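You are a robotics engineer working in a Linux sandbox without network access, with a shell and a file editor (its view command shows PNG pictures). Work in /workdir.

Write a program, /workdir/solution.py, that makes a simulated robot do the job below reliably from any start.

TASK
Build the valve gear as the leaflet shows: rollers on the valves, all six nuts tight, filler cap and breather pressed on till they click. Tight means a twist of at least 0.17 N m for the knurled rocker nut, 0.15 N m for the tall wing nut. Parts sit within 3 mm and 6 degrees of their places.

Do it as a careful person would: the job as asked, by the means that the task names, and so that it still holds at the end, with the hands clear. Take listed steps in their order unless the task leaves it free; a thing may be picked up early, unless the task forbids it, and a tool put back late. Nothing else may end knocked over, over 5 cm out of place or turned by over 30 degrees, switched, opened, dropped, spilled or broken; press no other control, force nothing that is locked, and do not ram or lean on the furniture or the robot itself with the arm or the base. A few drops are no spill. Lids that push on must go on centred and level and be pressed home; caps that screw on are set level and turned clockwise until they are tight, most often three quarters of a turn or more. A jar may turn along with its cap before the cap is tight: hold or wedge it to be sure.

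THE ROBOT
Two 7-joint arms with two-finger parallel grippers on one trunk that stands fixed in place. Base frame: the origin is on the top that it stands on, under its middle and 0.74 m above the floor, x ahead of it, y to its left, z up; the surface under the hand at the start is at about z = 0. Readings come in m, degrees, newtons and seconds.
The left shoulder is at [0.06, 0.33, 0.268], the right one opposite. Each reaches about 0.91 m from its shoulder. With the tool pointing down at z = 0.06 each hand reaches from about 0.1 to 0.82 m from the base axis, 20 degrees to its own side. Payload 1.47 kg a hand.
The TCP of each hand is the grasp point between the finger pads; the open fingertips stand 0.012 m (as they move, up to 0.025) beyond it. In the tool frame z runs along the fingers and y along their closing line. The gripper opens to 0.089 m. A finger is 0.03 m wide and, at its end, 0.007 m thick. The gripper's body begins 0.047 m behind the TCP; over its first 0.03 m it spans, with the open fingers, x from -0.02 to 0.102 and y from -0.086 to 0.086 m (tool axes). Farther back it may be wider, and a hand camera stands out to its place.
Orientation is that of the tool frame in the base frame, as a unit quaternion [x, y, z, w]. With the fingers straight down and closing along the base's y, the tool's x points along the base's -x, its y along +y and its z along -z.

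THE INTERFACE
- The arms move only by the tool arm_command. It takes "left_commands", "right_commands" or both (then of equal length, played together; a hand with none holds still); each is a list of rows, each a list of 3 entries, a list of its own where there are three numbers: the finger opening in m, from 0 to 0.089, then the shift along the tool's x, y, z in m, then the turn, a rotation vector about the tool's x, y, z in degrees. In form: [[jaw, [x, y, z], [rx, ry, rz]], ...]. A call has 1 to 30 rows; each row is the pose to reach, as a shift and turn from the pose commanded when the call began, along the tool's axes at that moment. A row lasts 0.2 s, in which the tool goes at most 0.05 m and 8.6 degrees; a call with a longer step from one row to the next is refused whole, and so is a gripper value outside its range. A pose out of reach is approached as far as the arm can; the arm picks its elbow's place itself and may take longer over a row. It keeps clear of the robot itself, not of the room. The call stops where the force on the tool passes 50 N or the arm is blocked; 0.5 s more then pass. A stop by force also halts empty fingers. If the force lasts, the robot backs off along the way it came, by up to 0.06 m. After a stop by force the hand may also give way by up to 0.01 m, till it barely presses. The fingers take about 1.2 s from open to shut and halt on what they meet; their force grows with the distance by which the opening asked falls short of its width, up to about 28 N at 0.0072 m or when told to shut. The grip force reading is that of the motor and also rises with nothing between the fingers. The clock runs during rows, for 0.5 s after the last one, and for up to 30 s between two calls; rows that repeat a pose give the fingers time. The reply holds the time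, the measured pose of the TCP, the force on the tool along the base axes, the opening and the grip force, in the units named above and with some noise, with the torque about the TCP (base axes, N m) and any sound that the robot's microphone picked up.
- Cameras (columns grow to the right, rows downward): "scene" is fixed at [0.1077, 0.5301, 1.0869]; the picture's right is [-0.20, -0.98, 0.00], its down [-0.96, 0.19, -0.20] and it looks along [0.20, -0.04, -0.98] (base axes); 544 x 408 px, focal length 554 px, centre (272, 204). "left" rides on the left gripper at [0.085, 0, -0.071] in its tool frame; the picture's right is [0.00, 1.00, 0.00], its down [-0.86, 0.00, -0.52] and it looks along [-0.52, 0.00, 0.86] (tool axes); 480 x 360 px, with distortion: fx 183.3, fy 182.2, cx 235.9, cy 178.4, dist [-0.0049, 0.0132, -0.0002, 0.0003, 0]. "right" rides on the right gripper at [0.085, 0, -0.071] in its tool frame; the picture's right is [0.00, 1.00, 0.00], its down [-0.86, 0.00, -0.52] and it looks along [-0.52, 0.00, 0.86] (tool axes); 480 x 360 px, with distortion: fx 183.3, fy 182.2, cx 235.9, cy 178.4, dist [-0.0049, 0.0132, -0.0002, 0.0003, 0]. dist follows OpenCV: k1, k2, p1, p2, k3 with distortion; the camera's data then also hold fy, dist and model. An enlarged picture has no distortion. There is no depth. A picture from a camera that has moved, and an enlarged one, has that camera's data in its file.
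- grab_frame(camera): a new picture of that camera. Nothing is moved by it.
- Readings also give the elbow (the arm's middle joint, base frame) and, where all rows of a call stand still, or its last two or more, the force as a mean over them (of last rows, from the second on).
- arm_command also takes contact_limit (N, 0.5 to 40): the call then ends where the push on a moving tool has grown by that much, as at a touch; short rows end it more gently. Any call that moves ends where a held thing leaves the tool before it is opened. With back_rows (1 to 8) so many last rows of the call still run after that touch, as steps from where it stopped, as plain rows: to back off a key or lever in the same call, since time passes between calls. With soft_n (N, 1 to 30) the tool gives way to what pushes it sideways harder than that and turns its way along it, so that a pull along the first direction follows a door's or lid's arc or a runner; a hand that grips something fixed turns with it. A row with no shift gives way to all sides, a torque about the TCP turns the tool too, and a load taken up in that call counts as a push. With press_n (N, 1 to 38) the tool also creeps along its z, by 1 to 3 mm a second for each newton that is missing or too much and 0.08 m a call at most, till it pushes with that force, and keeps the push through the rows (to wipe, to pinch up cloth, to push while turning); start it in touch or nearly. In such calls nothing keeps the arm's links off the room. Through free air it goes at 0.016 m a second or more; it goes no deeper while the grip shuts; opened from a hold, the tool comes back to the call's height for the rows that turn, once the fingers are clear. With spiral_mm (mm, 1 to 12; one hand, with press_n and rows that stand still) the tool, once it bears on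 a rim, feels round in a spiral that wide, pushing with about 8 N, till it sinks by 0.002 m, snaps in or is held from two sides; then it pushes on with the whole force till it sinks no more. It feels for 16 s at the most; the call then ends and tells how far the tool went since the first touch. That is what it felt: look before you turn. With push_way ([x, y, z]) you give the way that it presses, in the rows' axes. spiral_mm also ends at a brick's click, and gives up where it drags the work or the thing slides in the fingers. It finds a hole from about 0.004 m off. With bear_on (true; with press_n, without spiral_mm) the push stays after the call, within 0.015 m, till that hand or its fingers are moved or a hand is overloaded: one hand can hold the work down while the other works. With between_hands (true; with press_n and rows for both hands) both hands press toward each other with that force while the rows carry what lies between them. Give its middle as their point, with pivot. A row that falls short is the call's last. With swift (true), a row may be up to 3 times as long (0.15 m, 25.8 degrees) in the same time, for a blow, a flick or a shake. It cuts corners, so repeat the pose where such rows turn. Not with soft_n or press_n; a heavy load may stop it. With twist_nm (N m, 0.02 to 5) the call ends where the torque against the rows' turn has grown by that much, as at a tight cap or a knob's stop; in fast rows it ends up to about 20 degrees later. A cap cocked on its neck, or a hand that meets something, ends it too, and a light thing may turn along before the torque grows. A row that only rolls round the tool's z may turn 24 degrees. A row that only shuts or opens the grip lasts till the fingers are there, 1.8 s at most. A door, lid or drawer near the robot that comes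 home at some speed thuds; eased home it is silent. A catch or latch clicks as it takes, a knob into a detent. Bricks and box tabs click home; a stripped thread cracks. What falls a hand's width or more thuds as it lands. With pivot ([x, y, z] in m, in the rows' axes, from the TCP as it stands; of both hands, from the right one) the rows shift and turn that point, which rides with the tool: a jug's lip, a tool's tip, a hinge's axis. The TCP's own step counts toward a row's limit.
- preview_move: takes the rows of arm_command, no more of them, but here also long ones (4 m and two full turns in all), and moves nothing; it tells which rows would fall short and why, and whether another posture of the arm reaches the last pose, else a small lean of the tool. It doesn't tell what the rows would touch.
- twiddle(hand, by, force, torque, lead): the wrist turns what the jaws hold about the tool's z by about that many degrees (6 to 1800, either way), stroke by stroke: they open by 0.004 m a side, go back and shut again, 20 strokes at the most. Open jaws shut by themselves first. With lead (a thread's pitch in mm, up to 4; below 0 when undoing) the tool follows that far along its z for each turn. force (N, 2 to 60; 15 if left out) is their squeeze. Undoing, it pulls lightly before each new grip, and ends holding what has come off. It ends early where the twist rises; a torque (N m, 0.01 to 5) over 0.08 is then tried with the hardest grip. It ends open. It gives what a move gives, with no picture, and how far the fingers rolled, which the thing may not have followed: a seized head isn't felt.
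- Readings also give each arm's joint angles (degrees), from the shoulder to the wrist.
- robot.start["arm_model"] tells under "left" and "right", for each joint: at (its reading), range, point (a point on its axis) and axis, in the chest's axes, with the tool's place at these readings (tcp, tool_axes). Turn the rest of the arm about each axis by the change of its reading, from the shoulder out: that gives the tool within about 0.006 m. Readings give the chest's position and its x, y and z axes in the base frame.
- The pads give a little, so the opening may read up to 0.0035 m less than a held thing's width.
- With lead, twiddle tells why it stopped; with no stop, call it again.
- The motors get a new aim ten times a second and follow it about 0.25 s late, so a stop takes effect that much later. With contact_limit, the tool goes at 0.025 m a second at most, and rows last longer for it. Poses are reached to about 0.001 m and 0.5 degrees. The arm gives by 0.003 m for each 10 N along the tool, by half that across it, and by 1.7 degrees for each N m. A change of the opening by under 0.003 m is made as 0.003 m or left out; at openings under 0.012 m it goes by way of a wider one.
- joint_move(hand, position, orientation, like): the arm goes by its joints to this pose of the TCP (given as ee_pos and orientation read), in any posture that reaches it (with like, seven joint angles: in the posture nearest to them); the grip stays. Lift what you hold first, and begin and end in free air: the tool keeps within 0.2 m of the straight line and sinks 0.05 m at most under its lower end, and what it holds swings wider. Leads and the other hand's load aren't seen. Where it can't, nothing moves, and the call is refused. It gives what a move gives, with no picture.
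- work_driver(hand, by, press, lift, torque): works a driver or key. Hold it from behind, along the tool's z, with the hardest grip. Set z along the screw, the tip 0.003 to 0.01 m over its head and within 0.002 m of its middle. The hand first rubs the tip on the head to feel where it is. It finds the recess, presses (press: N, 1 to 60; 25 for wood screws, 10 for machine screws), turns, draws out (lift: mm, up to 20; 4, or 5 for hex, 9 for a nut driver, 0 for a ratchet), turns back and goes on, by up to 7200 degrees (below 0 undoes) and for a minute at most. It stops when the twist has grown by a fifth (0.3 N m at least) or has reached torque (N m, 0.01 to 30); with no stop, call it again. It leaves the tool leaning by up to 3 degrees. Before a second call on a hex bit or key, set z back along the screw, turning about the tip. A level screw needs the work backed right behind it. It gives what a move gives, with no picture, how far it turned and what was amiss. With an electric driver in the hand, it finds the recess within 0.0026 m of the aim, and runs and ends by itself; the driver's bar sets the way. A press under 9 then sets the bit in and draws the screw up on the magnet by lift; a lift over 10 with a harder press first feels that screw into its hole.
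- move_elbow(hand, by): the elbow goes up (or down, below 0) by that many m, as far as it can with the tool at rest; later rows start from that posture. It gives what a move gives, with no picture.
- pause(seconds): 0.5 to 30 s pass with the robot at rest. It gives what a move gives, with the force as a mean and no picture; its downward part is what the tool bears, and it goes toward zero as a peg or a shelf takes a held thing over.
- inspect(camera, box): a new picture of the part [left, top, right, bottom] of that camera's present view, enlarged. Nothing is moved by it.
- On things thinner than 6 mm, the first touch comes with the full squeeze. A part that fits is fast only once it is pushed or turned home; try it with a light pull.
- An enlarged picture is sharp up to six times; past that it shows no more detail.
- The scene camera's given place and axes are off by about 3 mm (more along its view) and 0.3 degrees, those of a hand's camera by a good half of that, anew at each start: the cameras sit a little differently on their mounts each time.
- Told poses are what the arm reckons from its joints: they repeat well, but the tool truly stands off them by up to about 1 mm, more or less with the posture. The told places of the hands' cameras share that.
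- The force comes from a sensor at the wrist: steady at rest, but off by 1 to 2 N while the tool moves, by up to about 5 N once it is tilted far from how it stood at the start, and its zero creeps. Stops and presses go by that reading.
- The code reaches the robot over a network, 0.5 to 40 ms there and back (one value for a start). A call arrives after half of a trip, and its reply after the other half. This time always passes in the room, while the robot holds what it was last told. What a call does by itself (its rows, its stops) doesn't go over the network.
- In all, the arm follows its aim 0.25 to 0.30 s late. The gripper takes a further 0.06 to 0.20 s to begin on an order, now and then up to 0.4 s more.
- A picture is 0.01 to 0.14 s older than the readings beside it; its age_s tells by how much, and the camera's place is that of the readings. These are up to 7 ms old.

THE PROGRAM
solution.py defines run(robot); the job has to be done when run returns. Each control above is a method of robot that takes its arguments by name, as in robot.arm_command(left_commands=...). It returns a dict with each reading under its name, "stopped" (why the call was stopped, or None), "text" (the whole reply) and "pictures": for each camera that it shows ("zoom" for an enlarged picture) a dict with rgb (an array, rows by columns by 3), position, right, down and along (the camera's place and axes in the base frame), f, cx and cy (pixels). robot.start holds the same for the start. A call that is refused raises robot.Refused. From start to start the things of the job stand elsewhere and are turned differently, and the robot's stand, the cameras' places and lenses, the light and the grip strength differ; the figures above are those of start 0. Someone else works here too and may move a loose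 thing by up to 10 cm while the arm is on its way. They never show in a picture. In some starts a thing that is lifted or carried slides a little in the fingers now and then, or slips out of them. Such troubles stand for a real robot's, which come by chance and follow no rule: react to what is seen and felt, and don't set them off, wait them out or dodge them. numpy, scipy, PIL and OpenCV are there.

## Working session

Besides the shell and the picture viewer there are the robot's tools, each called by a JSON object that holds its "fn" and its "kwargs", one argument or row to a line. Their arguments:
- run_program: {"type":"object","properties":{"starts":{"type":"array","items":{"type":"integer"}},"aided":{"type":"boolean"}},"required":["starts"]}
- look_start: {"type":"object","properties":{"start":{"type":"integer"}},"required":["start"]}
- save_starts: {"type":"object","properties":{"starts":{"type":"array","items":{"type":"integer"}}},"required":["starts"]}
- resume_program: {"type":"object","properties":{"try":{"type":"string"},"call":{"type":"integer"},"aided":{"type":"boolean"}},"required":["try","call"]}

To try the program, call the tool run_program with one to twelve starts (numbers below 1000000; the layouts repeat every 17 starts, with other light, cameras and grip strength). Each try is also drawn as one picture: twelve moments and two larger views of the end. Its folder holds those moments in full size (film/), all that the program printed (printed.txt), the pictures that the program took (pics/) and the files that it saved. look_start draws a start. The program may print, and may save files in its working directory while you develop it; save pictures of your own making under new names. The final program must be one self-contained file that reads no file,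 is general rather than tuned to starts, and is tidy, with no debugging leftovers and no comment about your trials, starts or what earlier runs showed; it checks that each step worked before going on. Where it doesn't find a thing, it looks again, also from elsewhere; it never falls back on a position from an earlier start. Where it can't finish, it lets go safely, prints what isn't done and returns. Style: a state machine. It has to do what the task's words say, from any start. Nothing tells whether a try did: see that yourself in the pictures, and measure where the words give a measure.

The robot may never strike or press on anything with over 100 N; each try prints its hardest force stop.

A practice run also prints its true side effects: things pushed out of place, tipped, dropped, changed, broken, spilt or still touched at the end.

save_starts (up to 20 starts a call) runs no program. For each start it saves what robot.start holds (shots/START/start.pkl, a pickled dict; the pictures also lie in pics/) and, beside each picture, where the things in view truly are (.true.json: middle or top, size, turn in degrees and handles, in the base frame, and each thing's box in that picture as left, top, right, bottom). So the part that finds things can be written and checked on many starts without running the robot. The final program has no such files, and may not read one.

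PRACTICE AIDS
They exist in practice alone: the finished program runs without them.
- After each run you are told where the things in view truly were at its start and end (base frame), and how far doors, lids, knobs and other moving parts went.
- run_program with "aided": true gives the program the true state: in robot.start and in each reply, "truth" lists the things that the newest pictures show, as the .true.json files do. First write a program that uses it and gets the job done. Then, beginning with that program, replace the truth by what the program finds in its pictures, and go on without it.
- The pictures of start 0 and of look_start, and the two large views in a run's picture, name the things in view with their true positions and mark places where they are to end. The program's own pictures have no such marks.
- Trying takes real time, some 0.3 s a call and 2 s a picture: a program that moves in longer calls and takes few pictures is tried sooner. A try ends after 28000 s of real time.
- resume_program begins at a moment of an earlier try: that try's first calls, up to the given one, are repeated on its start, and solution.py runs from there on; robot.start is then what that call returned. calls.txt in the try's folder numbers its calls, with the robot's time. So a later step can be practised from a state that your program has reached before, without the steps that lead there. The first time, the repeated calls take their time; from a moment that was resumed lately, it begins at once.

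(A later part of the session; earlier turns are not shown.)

{"fn": "run_program", "kwargs": {
  "starts": [52,53,55,56,57,59,62,63,64,65,66,67],
  "aided": true
}}

```text
start 52: the program ran to its end; ended at 2571 s after 1131 calls; force stops 1, the hardest at 50 N; side effects: none; picture: runs/024_start52/film.png
truly, at the start (base frame, m): pushrod middle [0.326, 0.231, 0.039], turned -90.0 degrees; rocker arm middle [0.295, 0.718, 0.01], turned -92.0 degrees; pushrod middle [0.326, 0.191, 0.039], turned -90.0 degrees; rocker arm middle [0.117, 0.477, 0.01], turned -42.0 degrees; pushrod middle [0.326, 0.151, 0.039], turned -90.0 degrees; rocker arm middle [0.273, 0.643, 0.014], turned -26.0 degrees; pushrod middle [0.326, 0.111, 0.039], turned -90.0 degrees; rocker arm middle [0.145, 0.717, 0.01], turned -107.0 degrees; pushrod guide middle [0.135, 0.243, 0.005], turned -96.0 degrees; pushrod guide middle [0.386, 0.439, 0.005], turned 122.0 degrees; cork gasket middle [0.424, 0.613, 0.01], turned -84.0 degrees; clear rocker cover middle [0.448, 0.2, 0.043], turned -87.0 degrees; knurled rocker nut middle [0.054, 0.604, 0.008], turned -79.0 degrees; knurled rocker nut middle [0.419, 0.356, 0.008], turned -93.0 degrees; knurled rocker nut middle [0.164, 0.309, 0.008], turned 62.0 degrees; knurled rocker nut middle [0.183, 0.398, 0.008], turned -103.0 degrees
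truly, at the end (base frame, m): pushrod middle [0.315, 0.452, 0.049], turned 3.0 degrees; rocker arm middle [0.291, 0.413, 0.088], turned -90.0 degrees; pushrod middle [0.315, 0.412, 0.049], turned 127.0 degrees; rocker arm middle [0.29, 0.332, 0.088], turned -90.0 degrees; pushrod middle [0.315, 0.373, 0.049], turned -134.0 degrees; rocker arm middle [0.29, 0.373, 0.088], turned -90.0 degrees; pushrod middle [0.315, 0.333, 0.049], turned -163.0 degrees; rocker arm middle [0.29, 0.453, 0.088], turned -90.0 degrees; pushrod guide middle [0.316, 0.433, 0.055], turned -90.0 degrees; pushrod guide middle [0.316, 0.353, 0.055], turned 90.0 degrees; cork gasket middle [0.29, 0.392, 0.052], turned 90.0 degrees; clear rocker cover middle [0.29, 0.392, 0.097], turned -90.0 degrees; knurled rocker nut middle [0.29, 0.373, 0.101], turned -11.0 degrees; knurled rocker nut middle [0.29, 0.333, 0.101], turned -77.0 degrees; knurled rocker nut middle [0.29, 0.453, 0.101], turned -132.0 degrees; knurled rocker nut middle [0.29, 0.413, 0.101], turned -139.0 degrees

start 53: the program ran to its end; ended at 1210 s after 499 calls; force stops 0; side effects: none; picture: runs/024_start53/film.png
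truly, at the start (base frame, m): pushrod middle [0.276, -0.119, 0.039], turned -90.0 degrees; rocker arm middle [0.277, 0.358, 0.01], turned -94.0 degrees; pushrod middle [0.276, -0.159, 0.039], turned -90.0 degrees; rocker arm middle [0.17, 0.225, 0.013], turned -75.0 degrees; pushrod middle [0.276, -0.199, 0.039], turned -90.0 degrees; rocker arm middle [0.129, -0.033, 0.01], turned -75.0 degrees; pushrod middle [0.276, -0.239, 0.039], turned -90.0 degrees; rocker arm middle [0.098, 0.131, 0.01], turned -65.0 degrees; pushrod guide middle [0.364, 0.035, 0.005], turned 7.0 degrees; pushrod guide middle [0.475, -0.232, 0.005], turned 86.0 degrees; cork gasket middle [0.4, 0.228, 0.014], turned -90.0 degrees; clear rocker cover middle [0.352, -0.117, 0.043], turned 94.0 degrees; knurled rocker nut middle [0.385, 0.079, 0.008], turned -38.0 degrees; knurled rocker nut middle [0.175, 0.277, 0.012], turned 60.0 degrees; knurled rocker nut middle [0.017, 0.099, 0.008], turned 54.0 degrees; knurled rocker nut middle [0.167, 0.335, 0.008], turned -95.0 degrees
truly, at the end (base frame, m): pushrod middle [0.265, 0.102, 0.049], turned -65.0 degrees; rocker arm middle [0.241, -0.018, 0.088], turned -90.0 degrees; pushrod middle [0.265, 0.062, 0.049], turned -65.0 degrees; rocker arm middle [0.241, 0.062, 0.088], turned -90.0 degrees; pushrod middle [0.265, 0.023, 0.049], turned -68.0 degrees; rocker arm middle [0.241, 0.022, 0.088], turned -90.0 degrees; pushrod middle [0.265, -0.018, 0.049], turned -85.0 degrees; rocker arm middle [0.241, 0.102, 0.088], turned -90.0 degrees; pushrod guide middle [0.265, 0.083, 0.055], turned -90.0 degrees; pushrod guide middle [0.266, 0.002, 0.055], turned 90.0 degrees; cork gasket middle [0.4, 0.228, 0.014], turned -90.0 degrees; clear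 rocker cover middle [0.352, -0.117, 0.043], turned 94.0 degrees; knurled rocker nut middle [0.24, -0.017, 0.101], turned -57.0 degrees; knurled rocker nut middle [0.24, 0.023, 0.101], turned 8.0 degrees; knurled rocker nut middle [0.018, 0.1, 0.008], turned 52.0 degrees; knurled rocker nut middle [0.24, 0.063, 0.101], turned 57.0 degrees
Not done: knurled nut (1), gasket (1), cover (1), wing nut (2), breather (1), filler cap (1)

start 55: the program ran to its end; ended at 566 s after 331 calls; force stops 0; side effects: none; picture: runs/024_start55/film.png
truly, at the start (base frame, m): pushrod middle [0.276, 0.28, 0.039], turned -90.0 degrees; rocker arm middle [0.113, 0.696, 0.01], turned 74.0 degrees; pushrod middle [0.276, 0.24, 0.039], turned -90.0 degrees; rocker arm middle [0.191, 0.761, 0.01], turned 86.0 degrees; pushrod middle [0.276, 0.2, 0.039], turned -90.0 degrees; rocker arm middle [0.411, 0.417, 0.011], turned -110.0 degrees; pushrod middle [0.276, 0.16, 0.039], turned -90.0 degrees; rocker arm middle [0.068, 0.502, 0.01], turned 109.0 degrees; pushrod guide middle [0.359, 0.441, 0.005], turned -116.0 degrees; pushrod guide middle [0.437, 0.42, 0.005], turned -117.0 degrees; cork gasket middle [0.392, 0.575, 0.01], turned 79.0 degrees; clear rocker cover middle [0.412, 0.253, 0.043], turned -90.0 degrees; knurled rocker nut middle [0.33, 0.725, 0.011], turned 90.0 degrees; knurled rocker nut middle [0.125, 0.401, 0.008], turned -99.0 degrees; knurled rocker nut middle [0.302, 0.442, 0.008], turned 173.0 degrees; knurled rocker nut middle [0.049, 0.591, 0.008], turned 157.0 degrees
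truly, at the end (base frame, m): rocker arm middle [0.113, 0.696, 0.01], turned 74.0 degrees; rocker arm middle [0.191, 0.761, 0.01], turned 86.0 degrees; pushrod middle [0.265, 0.383, 0.049], turned -174.0 degrees; rocker arm middle [0.411, 0.417, 0.011], turned -110.0 degrees; pushrod middle [0.276, 0.161, 0.039], turned -97.0 degrees; rocker arm middle [0.068, 0.502, 0.01], turned 109.0 degrees; pushrod guide middle [0.359, 0.441, 0.005], turned -116.0 degrees; pushrod guide middle [0.437, 0.42, 0.005], turned -117.0 degrees; cork gasket middle [0.392, 0.575, 0.01], turned 79.0 degrees; clear rocker cover middle [0.412, 0.253, 0.043], turned -90.0 degrees; knurled rocker nut middle [0.33, 0.725, 0.011], turned 90.0 degrees; knurled rocker nut middle [0.125, 0.401, 0.008], turned -99.0 degrees; knurled rocker nut middle [0.302, 0.442, 0.008], turned 173.0 degrees; knurled rocker nut middle [0.049, 0.591, 0.008], turned 157.0 degrees; tall wing nut middle [0.204, 0.275, 0.062], turned -90.0 degrees; tall wing nut middle [0.204, 0.165, 0.062], turned -90.0 degrees
Not done: pushrod (1), pushrod guide (2), rocker (4), knurled nut (4), gasket (1), cover (1), wing nut (2), breather (1), filler cap (1)

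start 56: the program ran to its end; ended at 1123 s after 819 calls; force stops 1, the hardest at 50 N; side effects: none; picture: runs/024_start56/film.png
truly, at the start (base frame, m): pushrod middle [0.326, 0.03, 0.039], turned -90.0 degrees; rocker arm middle [0.224, 0.223, 0.013], turned -19.0 degrees; pushrod middle [0.326, -0.01, 0.039], turned -90.0 degrees; rocker arm middle [0.328, 0.435, 0.018], turned -90.0 degrees; pushrod middle [0.326, -0.05, 0.039], turned -90.0 degrees; rocker arm middle [0.116, 0.237, 0.01], turned -57.0 degrees; pushrod middle [0.326, -0.09, 0.039], turned -90.0 degrees; rocker arm middle [0.089, 0.123, 0.01], turned -34.0 degrees; pushrod guide middle [0.461, 0.208, 0.005], turned -2.0 degrees; pushrod guide middle [0.375, 0.238, 0.005], turned 175.0 degrees; cork gasket middle [0.45, 0.377, 0.014], turned -90.0 degrees; clear rocker cover middle [0.439, 0.035, 0.043], turned -91.0 degrees; knurled rocker nut middle [0.276, 0.384, 0.012], turned 23.0 degrees; knurled rocker nut middle [0.366, 0.186, 0.008], turned 67.0 degrees; knurled rocker nut middle [0.148, 0.486, 0.008], turned -113.0 degrees; knurled rocker nut middle [0.181, 0.378, 0.008], turned 175.0 degrees
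truly, at the end (base frame, m): pushrod middle [0.315, 0.213, 0.049], turned -124.0 degrees; rocker arm middle [0.224, 0.223, 0.013], turned -19.0 degrees; pushrod middle [0.326, -0.009, 0.039], turned -98.0 degrees; rocker arm middle [0.328, 0.437, 0.024], turned -85.0 degrees; pushrod middle [0.315, 0.172, 0.049], turned -165.0 degrees; rocker arm middle [0.116, 0.237, 0.01], turned -57.0 degrees; pushrod middle [0.314, 0.132, 0.049], turned -139.0 degrees; rocker arm middle [0.089, 0.123, 0.01], turned -34.0 degrees; pushrod guide middle [0.461, 0.208, 0.005], turned -2.0 degrees; pushrod guide middle [0.375, 0.238, 0.005], turned 175.0 degrees; cork gasket middle [0.45, 0.377, 0.014], turned -90.0 degrees; clear rocker cover middle [0.439, 0.035, 0.043], turned -91.0 degrees; knurled rocker nut middle [0.276, 0.384, 0.012], turned 23.0 degrees; knurled rocker nut middle [0.366, 0.186, 0.008], turned 67.0 degrees; knurled rocker nut middle [0.148, 0.486, 0.008], turned -113.0 degrees; knurled rocker nut middle [0.181, 0.378, 0.008], turned 175.0 degrees
Not done: pushrod (1), pushrod guide (2), rocker (4), knurled nut (4), gasket (1), cover (1), wing nut (2), breather (1), filler cap (1)

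start 57: the program ran to its end; ended at 2030 s after 827 calls; force stops 0; side effects: none; picture: runs/024_start57/film.png
truly, at the start (base frame, m): pushrod middle [0.326, 0.231, 0.039], turned -90.0 degrees; rocker arm middle [0.35, 0.696, 0.013], turned -179.0 degrees; pushrod middle [0.326, 0.191, 0.039], turned -90.0 degrees; rocker arm middle [0.155, 0.692, 0.01], turned -39.0 degrees; pushrod middle [0.326, 0.151, 0.039], turned -90.0 degrees; rocker arm middle [0.134, 0.527, 0.01], turned -136.0 degrees; pushrod middle [0.326, 0.111, 0.039], turned -90.0 degrees; rocker arm middle [0.265, 0.531, 0.012], turned 79.0 degrees; pushrod guide middle [0.187, 0.305, 0.005], turned 141.0 degrees; pushrod guide middle [0.49, 0.419, 0.005], turned 56.0 degrees; cork gasket middle [0.45, 0.578, 0.014], turned -90.0 degrees; clear rocker cover middle [0.426, 0.177, 0.043], turned -76.0 degrees; knurled rocker nut middle [0.333, 0.523, 0.008], turned -83.0 degrees; knurled rocker nut middle [0.141, 0.629, 0.008], turned -49.0 degrees; knurled rocker nut middle [0.267, 0.586, 0.012], turned -87.0 degrees; knurled rocker nut middle [0.365, 0.478, 0.008], turned 90.0 degrees
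truly, at the end (base frame, m): rocker arm middle [0.291, 0.413, 0.088], turned -90.0 degrees; pushrod middle [0.315, 0.412, 0.049], turned -37.0 degrees; rocker arm middle [0.29, 0.372, 0.088], turned -90.0 degrees; pushrod middle [0.314, 0.373, 0.049], turned -15.0 degrees; rocker arm middle [0.29, 0.333, 0.088], turned -90.0 degrees; pushrod middle [0.315, 0.333, 0.049], turned -6.0 degrees; rocker arm middle [0.29, 0.453, 0.088], turned -90.0 degrees; pushrod guide middle [0.315, 0.433, 0.055], turned -90.0 degrees; pushrod guide middle [0.314, 0.353, 0.055], turned 90.0 degrees; cork gasket middle [0.291, 0.393, 0.052], turned 90.0 degrees; clear rocker cover middle [0.29, 0.392, 0.097], turned -90.0 degrees; knurled rocker nut middle [0.29, 0.413, 0.101], turned -113.0 degrees; knurled rocker nut middle [0.29, 0.333, 0.101], turned -124.0 degrees; knurled rocker nut middle [0.29, 0.453, 0.101], turned 103.0 degrees; knurled rocker nut middle [0.29, 0.373, 0.101], turned 93.0 degrees; tall wing nut middle [0.29, 0.489, 0.098], turned -110.0 degrees

start 59: the program ran to its end; ended at 708 s after 717 calls; force stops 1, the hardest at 59 N; side effects: twin rocker is still touched; picture: runs/024_start59/film.png
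truly, at the start (base frame, m): pushrod middle [0.326, 0.131, 0.039], turned -90.0 degrees; rocker arm middle [0.37, 0.624, 0.01], turned 89.0 degrees; pushrod middle [0.326, 0.091, 0.039], turned -90.0 degrees; rocker arm middle [0.183, 0.346, 0.01], turned -42.0 degrees; pushrod middle [0.326, 0.051, 0.039], turned -90.0 degrees; rocker arm middle [0.327, 0.495, 0.018], turned -90.0 degrees; pushrod middle [0.326, 0.011, 0.039], turned -90.0 degrees; rocker arm middle [0.306, 0.425, 0.014], turned -161.0 degrees; pushrod guide middle [0.366, 0.345, 0.005], turned -103.0 degrees; pushrod guide middle [0.154, 0.262, 0.005], turned -167.0 degrees; cork gasket middle [0.45, 0.478, 0.014], turned -90.0 degrees; clear rocker cover middle [0.451, 0.097, 0.043], turned -88.0 degrees; knurled rocker nut middle [0.364, 0.555, 0.012], turned -117.0 degrees; tall wing nut middle [0.254, 0.126, 0.062], turned -90.0 degrees; tall wing nut middle [0.254, 0.016, 0.062], turned -90.0 degrees; oil filler cap middle [0.254, 0.066, 0.03], turned -82.0 degrees
truly, at the end (base frame, m): pushrod middle [0.315, 0.353, 0.049], turned -71.0 degrees; rocker arm middle [0.291, 0.273, 0.088], turned -90.0 degrees; pushrod middle [0.315, 0.313, 0.049], turned -80.0 degrees; rocker arm middle [0.161, 0.022, 0.184], turned -123.0 degrees; pushrod middle [0.315, 0.273, 0.049], turned -67.0 degrees; rocker arm middle [0.29, 0.313, 0.088], turned -90.0 degrees; pushrod middle [0.315, 0.233, 0.049], turned -138.0 degrees; rocker arm middle [0.29, 0.232, 0.088], turned -90.0 degrees; pushrod guide middle [0.316, 0.253, 0.055], turned -90.0 degrees; pushrod guide middle [0.316, 0.333, 0.055], turned -90.0 degrees; cork gasket middle [0.45, 0.478, 0.014], turned -90.0 degrees; clear rocker cover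 middle [0.451, 0.097, 0.043], turned -88.0 degrees; knurled rocker nut middle [0.163, 0.625, 0.008], turned -113.0 degrees; knurled rocker nut middle [0.13, 0.505, 0.008], turned -136.0 degrees; knurled rocker nut middle [0.364, 0.555, 0.012], turned -117.0 degrees; knurled rocker nut middle [0.07, 0.418, 0.008], turned 21.0 degrees
Not done: rocker (1), knurled nut (4), gasket (1), cover (1), wing nut (2), breather (1), filler cap (1)

start 62: the program ran to its end; ended at 1851 s after 783 calls; force stops 0; side effects: none; picture: runs/024_start62/film.png
truly, at the start (base frame, m): pushrod middle [0.276, 0.18, 0.039], turned -90.0 degrees; rocker arm middle [0.389, 0.664, 0.01], turned 106.0 degrees; pushrod middle [0.276, 0.14, 0.039], turned -90.0 degrees; rocker arm middle [0.162, 0.42, 0.01], turned 78.0 degrees; pushrod middle [0.276, 0.1, 0.039], turned -90.0 degrees; rocker arm middle [0.105, 0.525, 0.01], turned 71.0 degrees; pushrod middle [0.276, 0.06, 0.039], turned -90.0 degrees; rocker arm middle [0.3, 0.472, 0.01], turned 72.0 degrees; pushrod guide middle [0.398, 0.36, 0.005], turned 134.0 degrees; pushrod guide middle [0.316, 0.292, 0.005], turned -118.0 degrees; cork gasket middle [0.4, 0.527, 0.014], turned -90.0 degrees; clear rocker cover middle [0.4, 0.167, 0.043], turned -90.0 degrees; knurled rocker nut middle [0.501, 0.586, 0.008], turned 155.0 degrees; knurled rocker nut middle [0.323, 0.525, 0.009], turned 123.0 degrees; knurled rocker nut middle [0.134, 0.646, 0.008], turned -132.0 degrees; knurled rocker nut middle [0.082, 0.459, 0.008], turned -81.0 degrees
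truly, at the end (base frame, m): pushrod middle [0.265, 0.403, 0.049], turned 76.0 degrees; rocker arm middle [0.24, 0.323, 0.088], turned -90.0 degrees; pushrod middle [0.265, 0.363, 0.049], turned -75.0 degrees; rocker arm middle [0.241, 0.363, 0.088], turned -90.0 degrees; pushrod middle [0.265, 0.322, 0.049], turned -71.0 degrees; rocker arm middle [0.24, 0.283, 0.088], turned -90.0 degrees; pushrod middle [0.265, 0.283, 0.049], turned -128.0 degrees; rocker arm middle [0.24, 0.403, 0.088], turned -90.0 degrees; pushrod guide middle [0.264, 0.383, 0.055], turned 91.0 degrees; pushrod guide middle [0.266, 0.302, 0.055], turned -90.0 degrees; cork gasket middle [0.24, 0.343, 0.052], turned 90.0 degrees; clear rocker cover middle [0.24, 0.342, 0.097], turned -90.0 degrees; knurled rocker nut middle [0.24, 0.363, 0.101], turned 88.0 degrees; knurled rocker nut middle [0.24, 0.403, 0.101], turned -80.0 degrees; knurled rocker nut middle [0.24, 0.283, 0.101], turned 105.0 degrees; knurled rocker nut middle [0.24, 0.323, 0.101], turned -90.0 degrees

start 63: the program ran to its end; ended at 1876 s after 780 calls; force stops 0; side effects: none; picture: runs/024_start63/film.png
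truly, at the start (base frame, m): pushrod middle [0.326, -0.069, 0.039], turned -90.0 degrees; rocker arm middle [0.137, 0.404, 0.01], turned 125.0 degrees; pushrod middle [0.326, -0.109, 0.039], turned -90.0 degrees; rocker arm middle [0.102, 0.215, 0.01], turned 28.0 degrees; pushrod middle [0.326, -0.149, 0.039], turned -90.0 degrees; rocker arm middle [0.395, 0.076, 0.01], turned 84.0 degrees; pushrod middle [0.326, -0.189, 0.039], turned -90.0 degrees; rocker arm middle [0.167, 0.03, 0.01], turned -170.0 degrees; pushrod guide middle [0.41, 0.132, 0.005], turned -139.0 degrees; pushrod guide middle [0.35, 0.219, 0.005], turned 178.0 degrees; cork gasket middle [0.45, 0.278, 0.014], turned -90.0 degrees; clear rocker cover middle [0.432, -0.112, 0.043], turned -103.0 degrees; knurled rocker nut middle [0.233, 0.25, 0.012], turned -146.0 degrees; knurled rocker nut middle [0.392, 0.436, 0.008], turned -180.0 degrees; knurled rocker nut middle [0.276, 0.321, 0.012], turned -43.0 degrees; knurled rocker nut middle [0.157, 0.132, 0.008], turned -108.0 degrees
truly, at the end (base frame, m): pushrod middle [0.315, 0.153, 0.049], turned -56.0 degrees; rocker arm middle [0.29, 0.153, 0.088], turned -90.0 degrees; pushrod middle [0.315, 0.112, 0.049], turned -82.0 degrees; rocker arm middle [0.291, 0.112, 0.088], turned -90.0 degrees; pushrod middle [0.315, 0.073, 0.049], turned -140.0 degrees; rocker arm middle [0.291, 0.032, 0.088], turned -90.0 degrees; pushrod middle [0.315, 0.033, 0.049], turned -111.0 degrees; rocker arm middle [0.29, 0.073, 0.088], turned -90.0 degrees; pushrod guide middle [0.315, 0.052, 0.055], turned 90.0 degrees; pushrod guide middle [0.315, 0.132, 0.055], turned 90.0 degrees; cork gasket middle [0.291, 0.093, 0.052], turned 90.0 degrees; clear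 rocker cover middle [0.29, 0.092, 0.097], turned -90.0 degrees; knurled rocker nut middle [0.29, 0.153, 0.101], turned -59.0 degrees; knurled rocker nut middle [0.29, 0.073, 0.101], turned 147.0 degrees; knurled rocker nut middle [0.29, 0.113, 0.101], turned -121.0 degrees; knurled rocker nut middle [0.29, 0.033, 0.101], turned -36.0 degrees

start 64: the program ran to its end; ended at 2474 s after 1004 calls; force stops 0; side effects: none; picture: runs/024_start64/film.png
truly, at the start (base frame, m): pushrod middle [0.326, 0.331, 0.039], turned -90.0 degrees; rocker arm middle [0.462, 0.797, 0.012], turned -94.0 degrees; pushrod middle [0.326, 0.291, 0.039], turned -90.0 degrees; rocker arm middle [0.084, 0.521, 0.01], turned 40.0 degrees; pushrod middle [0.326, 0.251, 0.039], turned -90.0 degrees; rocker arm middle [0.133, 0.447, 0.01], turned -124.0 degrees; pushrod middle [0.326, 0.211, 0.039], turned -90.0 degrees; rocker arm middle [0.18, 0.805, 0.01], turned -120.0 degrees; pushrod guide middle [0.453, 0.459, 0.005], turned -56.0 degrees; pushrod guide middle [0.499, 0.495, 0.005], turned -90.0 degrees; cork gasket middle [0.442, 0.654, 0.014], turned -87.0 degrees; clear rocker cover middle [0.444, 0.284, 0.043], turned -86.0 degrees; knurled rocker nut middle [0.383, 0.485, 0.008], turned 132.0 degrees; knurled rocker nut middle [0.113, 0.678, 0.008], turned -174.0 degrees; knurled rocker nut middle [0.121, 0.744, 0.008], turned -52.0 degrees; knurled rocker nut middle [0.356, 0.813, 0.008], turned 30.0 degrees
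truly, at the end (base frame, m): rocker arm middle [0.29, 0.553, 0.088], turned -90.0 degrees; rocker arm middle [0.29, 0.433, 0.088], turned -90.0 degrees; rocker arm middle [0.29, 0.473, 0.088], turned -90.0 degrees; pushrod middle [0.315, 0.432, 0.049], turned -8.0 degrees; rocker arm middle [0.291, 0.513, 0.088], turned -90.0 degrees; pushrod guide middle [0.315, 0.533, 0.055], turned -90.0 degrees; pushrod guide middle [0.315, 0.453, 0.055], turned -89.0 degrees; cork gasket middle [0.29, 0.493, 0.052], turned 90.0 degrees; clear rocker cover middle [0.29, 0.493, 0.097], turned -90.0 degrees; knurled rocker nut middle [0.29, 0.513, 0.101], turned -71.0 degrees; knurled rocker nut middle [0.29, 0.553, 0.101], turned 108.0 degrees; knurled rocker nut middle [0.29, 0.433, 0.101], turned -111.0 degrees; knurled rocker nut middle [0.29, 0.473, 0.101], turned 66.0 degrees; tall wing nut middle [0.254, 0.325, 0.062], turned -144.0 degrees; tall wing nut middle [0.29, 0.397, 0.098], turned -114.0 degrees; oil filler cap middle [0.278, 0.268, 0.03], turned -82.0 degrees
Not done: wing nut (1), breather (1), filler cap (1)

start 65: the program ran to its end; ended at 1997 s after 783 calls; force stops 0; side effects: none; picture: runs/024_start65/film.png
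truly, at the start (base frame, m): pushrod middle [0.326, 0.331, 0.039], turned -90.0 degrees; rocker arm middle [0.269, 0.687, 0.014], turned -1.0 degrees; pushrod middle [0.326, 0.291, 0.039], turned -90.0 degrees; rocker arm middle [0.28, 0.779, 0.014], turned -21.0 degrees; pushrod middle [0.326, 0.251, 0.039], turned -90.0 degrees; rocker arm middle [0.436, 0.525, 0.01], turned 130.0 degrees; pushrod middle [0.326, 0.211, 0.039], turned -90.0 degrees; rocker arm middle [0.176, 0.43, 0.01], turned -94.0 degrees; pushrod guide middle [0.174, 0.553, 0.005], turned -37.0 degrees; pushrod guide middle [0.375, 0.353, 0.005], turned 79.0 degrees; cork gasket middle [0.45, 0.678, 0.014], turned -90.0 degrees; clear rocker cover middle [0.45, 0.318, 0.043], turned -90.0 degrees; knurled rocker nut middle [0.14, 0.633, 0.008], turned 168.0 degrees; knurled rocker nut middle [0.044, 0.768, 0.008], turned 151.0 degrees; knurled rocker nut middle [0.112, 0.761, 0.008], turned 112.0 degrees; knurled rocker nut middle [0.192, 0.354, 0.008], turned -62.0 degrees
truly, at the end (base frame, m): rocker arm middle [0.291, 0.513, 0.088], turned -90.0 degrees; pushrod middle [0.315, 0.513, 0.049], turned 18.0 degrees; rocker arm middle [0.29, 0.553, 0.088], turned -90.0 degrees; rocker arm middle [0.29, 0.433, 0.088], turned -90.0 degrees; pushrod middle [0.315, 0.433, 0.049], turned -17.0 degrees; rocker arm middle [0.291, 0.472, 0.088], turned -90.0 degrees; pushrod guide middle [0.316, 0.453, 0.055], turned -90.0 degrees; pushrod guide middle [0.314, 0.533, 0.055], turned 90.0 degrees; cork gasket middle [0.29, 0.493, 0.052], turned 90.0 degrees; clear rocker cover middle [0.289, 0.492, 0.097], turned -90.0 degrees; knurled rocker nut middle [0.29, 0.433, 0.101], turned -75.0 degrees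; knurled rocker nut middle [0.29, 0.473, 0.101], turned -88.0 degrees; knurled rocker nut middle [0.29, 0.553, 0.101], turned 7.0 degrees; knurled rocker nut middle [0.29, 0.513, 0.101], turned 114.0 degrees; tall wing nut middle [0.29, 0.589, 0.098], turned -116.0 degrees; tall wing nut middle [0.29, 0.397, 0.098], turned -106.0 degrees

start 66: the program ran to its end; ended at 683 s after 413 calls; force stops 1, the hardest at 50 N; side effects: none; picture: runs/024_start66/film.png
truly, at the start (base frame, m): pushrod middle [0.326, 0.331, 0.039], turned -90.0 degrees; rocker arm middle [0.277, 0.749, 0.015], turned -124.0 degrees; pushrod middle [0.326, 0.291, 0.039], turned -90.0 degrees; rocker arm middle [0.136, 0.668, 0.01], turned -16.0 degrees; pushrod middle [0.326, 0.251, 0.039], turned -90.0 degrees; rocker arm middle [0.051, 0.749, 0.01], turned -149.0 degrees; pushrod middle [0.326, 0.211, 0.039], turned -90.0 degrees; rocker arm middle [0.349, 0.811, 0.01], turned -153.0 degrees; pushrod guide middle [0.187, 0.388, 0.005], turned 121.0 degrees; pushrod guide middle [0.48, 0.504, 0.005], turned -70.0 degrees; cork gasket middle [0.45, 0.678, 0.014], turned -90.0 degrees; clear rocker cover middle [0.45, 0.318, 0.043], turned -90.0 degrees; knurled rocker nut middle [0.168, 0.529, 0.008], turned -139.0 degrees; knurled rocker nut middle [0.024, 0.616, 0.008], turned -53.0 degrees; knurled rocker nut middle [0.39, 0.491, 0.008], turned 26.0 degrees; knurled rocker nut middle [0.373, 0.697, 0.008], turned -13.0 degrees
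truly, at the end (base frame, m): rocker arm middle [0.277, 0.749, 0.015], turned -124.0 degrees; rocker arm middle [0.136, 0.668, 0.01], turned -16.0 degrees; rocker arm middle [0.051, 0.749, 0.01], turned -149.0 degrees; pushrod middle [0.315, 0.433, 0.049], turned -22.0 degrees; rocker arm middle [0.349, 0.811, 0.01], turned -153.0 degrees; pushrod guide middle [0.187, 0.388, 0.005], turned 121.0 degrees; pushrod guide middle [0.48, 0.504, 0.005], turned -70.0 degrees; cork gasket middle [0.45, 0.678, 0.014], turned -90.0 degrees; clear rocker cover middle [0.45, 0.318, 0.043], turned -90.0 degrees; knurled rocker nut middle [0.168, 0.529, 0.008], turned -139.0 degrees; knurled rocker nut middle [0.024, 0.616, 0.008], turned -53.0 degrees; knurled rocker nut middle [0.39, 0.491, 0.008], turned 26.0 degrees; knurled rocker nut middle [0.373, 0.697, 0.008], turned -13.0 degrees; tall wing nut middle [0.254, 0.326, 0.062], turned -90.0 degrees; tall wing nut middle [0.254, 0.216, 0.062], turned -90.0 degrees; oil filler cap middle [0.256, 0.282, 0.03], turned -91.0 degrees
Not done: pushrod (3), pushrod guide (2), rocker (4), knurled nut (4), gasket (1), cover (1), wing nut (2), breather (1), filler cap (1)

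start 67: the program ran to its end; ended at 871 s after 514 calls; force stops 0; side effects: twin nut is still touched; picture: runs/024_start67/film.png
truly, at the start (base frame, m): pushrod middle [0.326, 0.031, 0.039], turned -90.0 degrees; rocker arm middle [0.21, 0.411, 0.01], turned -5.0 degrees; pushrod middle [0.326, -0.009, 0.039], turned -90.0 degrees; rocker arm middle [0.183, 0.506, 0.01], turned -70.0 degrees; pushrod middle [0.326, -0.049, 0.039], turned -90.0 degrees; rocker arm middle [0.194, 0.158, 0.01], turned -138.0 degrees; pushrod middle [0.326, -0.089, 0.039], turned -90.0 degrees; pushrod guide middle [0.455, 0.211, 0.005], turned -111.0 degrees; pushrod guide middle [0.382, 0.179, 0.005], turned -153.0 degrees; cork gasket middle [0.45, 0.378, 0.014], turned -90.0 degrees; clear rocker cover middle [0.414, 0.028, 0.043], turned -82.0 degrees; knurled rocker nut middle [0.37, 0.394, 0.009], turned -104.0 degrees; knurled rocker nut middle [0.21, 0.228, 0.011], turned 89.0 degrees; knurled rocker nut middle [0.179, 0.252, 0.008], turned -3.0 degrees; knurled rocker nut middle [0.403, 0.234, 0.008], turned 180.0 degrees; tall wing nut middle [0.254, 0.026, 0.062], turned -90.0 degrees
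truly, at the end (base frame, m): pushrod middle [0.315, 0.252, 0.049], turned -121.0 degrees; rocker arm middle [0.291, 0.253, 0.088], turned -90.0 degrees; pushrod middle [0.315, 0.212, 0.049], turned -85.0 degrees; rocker arm middle [0.29, 0.212, 0.088], turned -90.0 degrees; pushrod middle [0.315, 0.172, 0.049], turned -114.0 degrees; rocker arm middle [0.29, 0.172, 0.088], turned -90.0 degrees; pushrod middle [0.315, 0.132, 0.049], turned -102.0 degrees; rocker arm middle [0.29, 0.132, 0.088], turned -90.0 degrees; pushrod guide middle [0.315, 0.152, 0.055], turned -90.0 degrees; pushrod guide middle [0.316, 0.232, 0.055], turned 90.0 degrees; cork gasket middle [0.45, 0.378, 0.014], turned -90.0 degrees; clear rocker cover middle [0.414, 0.028, 0.043], turned -82.0 degrees; knurled rocker nut middle [0.37, 0.394, 0.009], turned -104.0 degrees; knurled rocker nut middle [-0.05, -0.039, 0.516], turned -64.0 degrees; knurled rocker nut middle [0.29, 0.133, 0.101], turned 113.0 degrees; knurled rocker nut middle [0.403, 0.234, 0.008], turned 180.0 degrees
Not done: knurled nut (3), gasket (1), cover (1), wing nut (2), breather (1), filler cap (1)
```

```bash
cd /workdir; cat dev/tr.sh; dev/tr.sh 024 12 170
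```

```text
#!/bin/bash
# troubles of a batch: tr.sh NNN
for d in /workdir/runs/$1_*; do echo "== $(basename $d) $(tail -1 $d/log.txt | cut -c1-40)"; grep -n "TROUBLE" $d/log.txt | awk -F: '{n=$1; $1=""; if ($0==p) c++; else { if (p!="") print f":"p" x"c; p=$0; c=1; f=n}} END {if (p!="") print f":"p" x"c}' | sed 's/TROUBLE //' | cut -c1-${3:-130} | head -${2:-6}; done
== 024_start52 2570 cpu237 FINISH 0 
67: FASTEN the arm fell short by 0.039 m  stopped in row 4 (left hand)  the force on the tool passed its limit at 50 N (the readings are from after the stop); the command
160: PICK the fingers did not close on the pushrod x7
280: PICK the pushrod did not come up x1
345: PICK the arm fell short by 0.146 m  None x1
547: PLAN no grasp reaches the knurled nut x1
== 024_start53 1196 cpu119 FINISH 7 knurled nut
329: PICK no clear way leads there x1
342: LAY_DOWN no clear way leads there x13
== 024_start55 563 cpu130 FINISH 17 pushrod
41: PICK the pushrod did not come up x1
87: PLAN no grasp reaches the pushrod x15
== 024_start56 1120 cpu262 FINISH 17 pushrod
85: PICK the pushrod did not come up x1
139: PICK the fingers did not close on the pushrod x1
158: FASTEN the arm fell short by 0.034 m  stopped in row 4 (left hand)  the force on the tool passed its limit at 50 N (the readings are from after the stop); the comman
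188: PICK the fingers did not close on the pushrod x2
238: IDENTIFY no pushrod is in sight x1
271: IDENTIFY the camera cannot be brought there x1
365: IDENTIFY no pushrod is in sight x2
416: PLAN no grasp reaches the pushrod x8
== 024_start57 2028 cpu155 FINISH 0 
157: PICK the pushrod guide is no longer where it was x1
523: FASTEN the filler cap does not click x1
== 024_start59 TROUBLE FINISH arm_command was refused: 
234: PICK the rocker did not come up x1
257: LAY_DOWN the arm fell short by 0.128 m  None x1
262: LAY_DOWN the arm fell short by 0.025 m  None x12
320: FINISH arm_command was refused  row 1 steps farther than a row can; nothing moved x1
== 024_start62 1850 cpu127 FINISH 0 
== 024_start63 1874 cpu167 FINISH 0 
== 024_start64 2466 cpu425 FINISH 3 wing nut
252: PICK the knurled nut did not come up x1
412: PICK the wing nut did not come up x1
461: IDENTIFY no wing nut is in sight x1
479: PLAN no grasp reaches the wing nut x4
541: IDENTIFY no wing nut is in sight x2
581: IDENTIFY the camera cannot be brought there x3
749: IDENTIFY no wing nut is in sight x3
== 024_start65 1996 cpu143 FINISH 0 
450: PICK the fingers did not close on the breather x1
464: PICK the breather does not show in the fingers x1
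== 024_start66 680 cpu157 FINISH 19 pushrod
51: FASTEN the arm fell short by 0.032 m  stopped in row 4 (left hand)  the force on the tool passed its limit at 50 N (the readings are from after the stop); the command
146: PLAN no grasp reaches the pushrod x14
== 024_start67 TROUBLE FINISH arm_command was refused: 
277: LAY_DOWN the arm fell short by 0.116 m  None x1
282: LAY_DOWN the arm fell short by 0.044 m  None x1
287: LAY_DOWN the arm fell short by 0.046 m  None x1
292: LAY_DOWN the arm fell short by 0.047 m  None x11
345: FINISH arm_command was refused  row 1 steps farther than a row can; nothing moved x1
```

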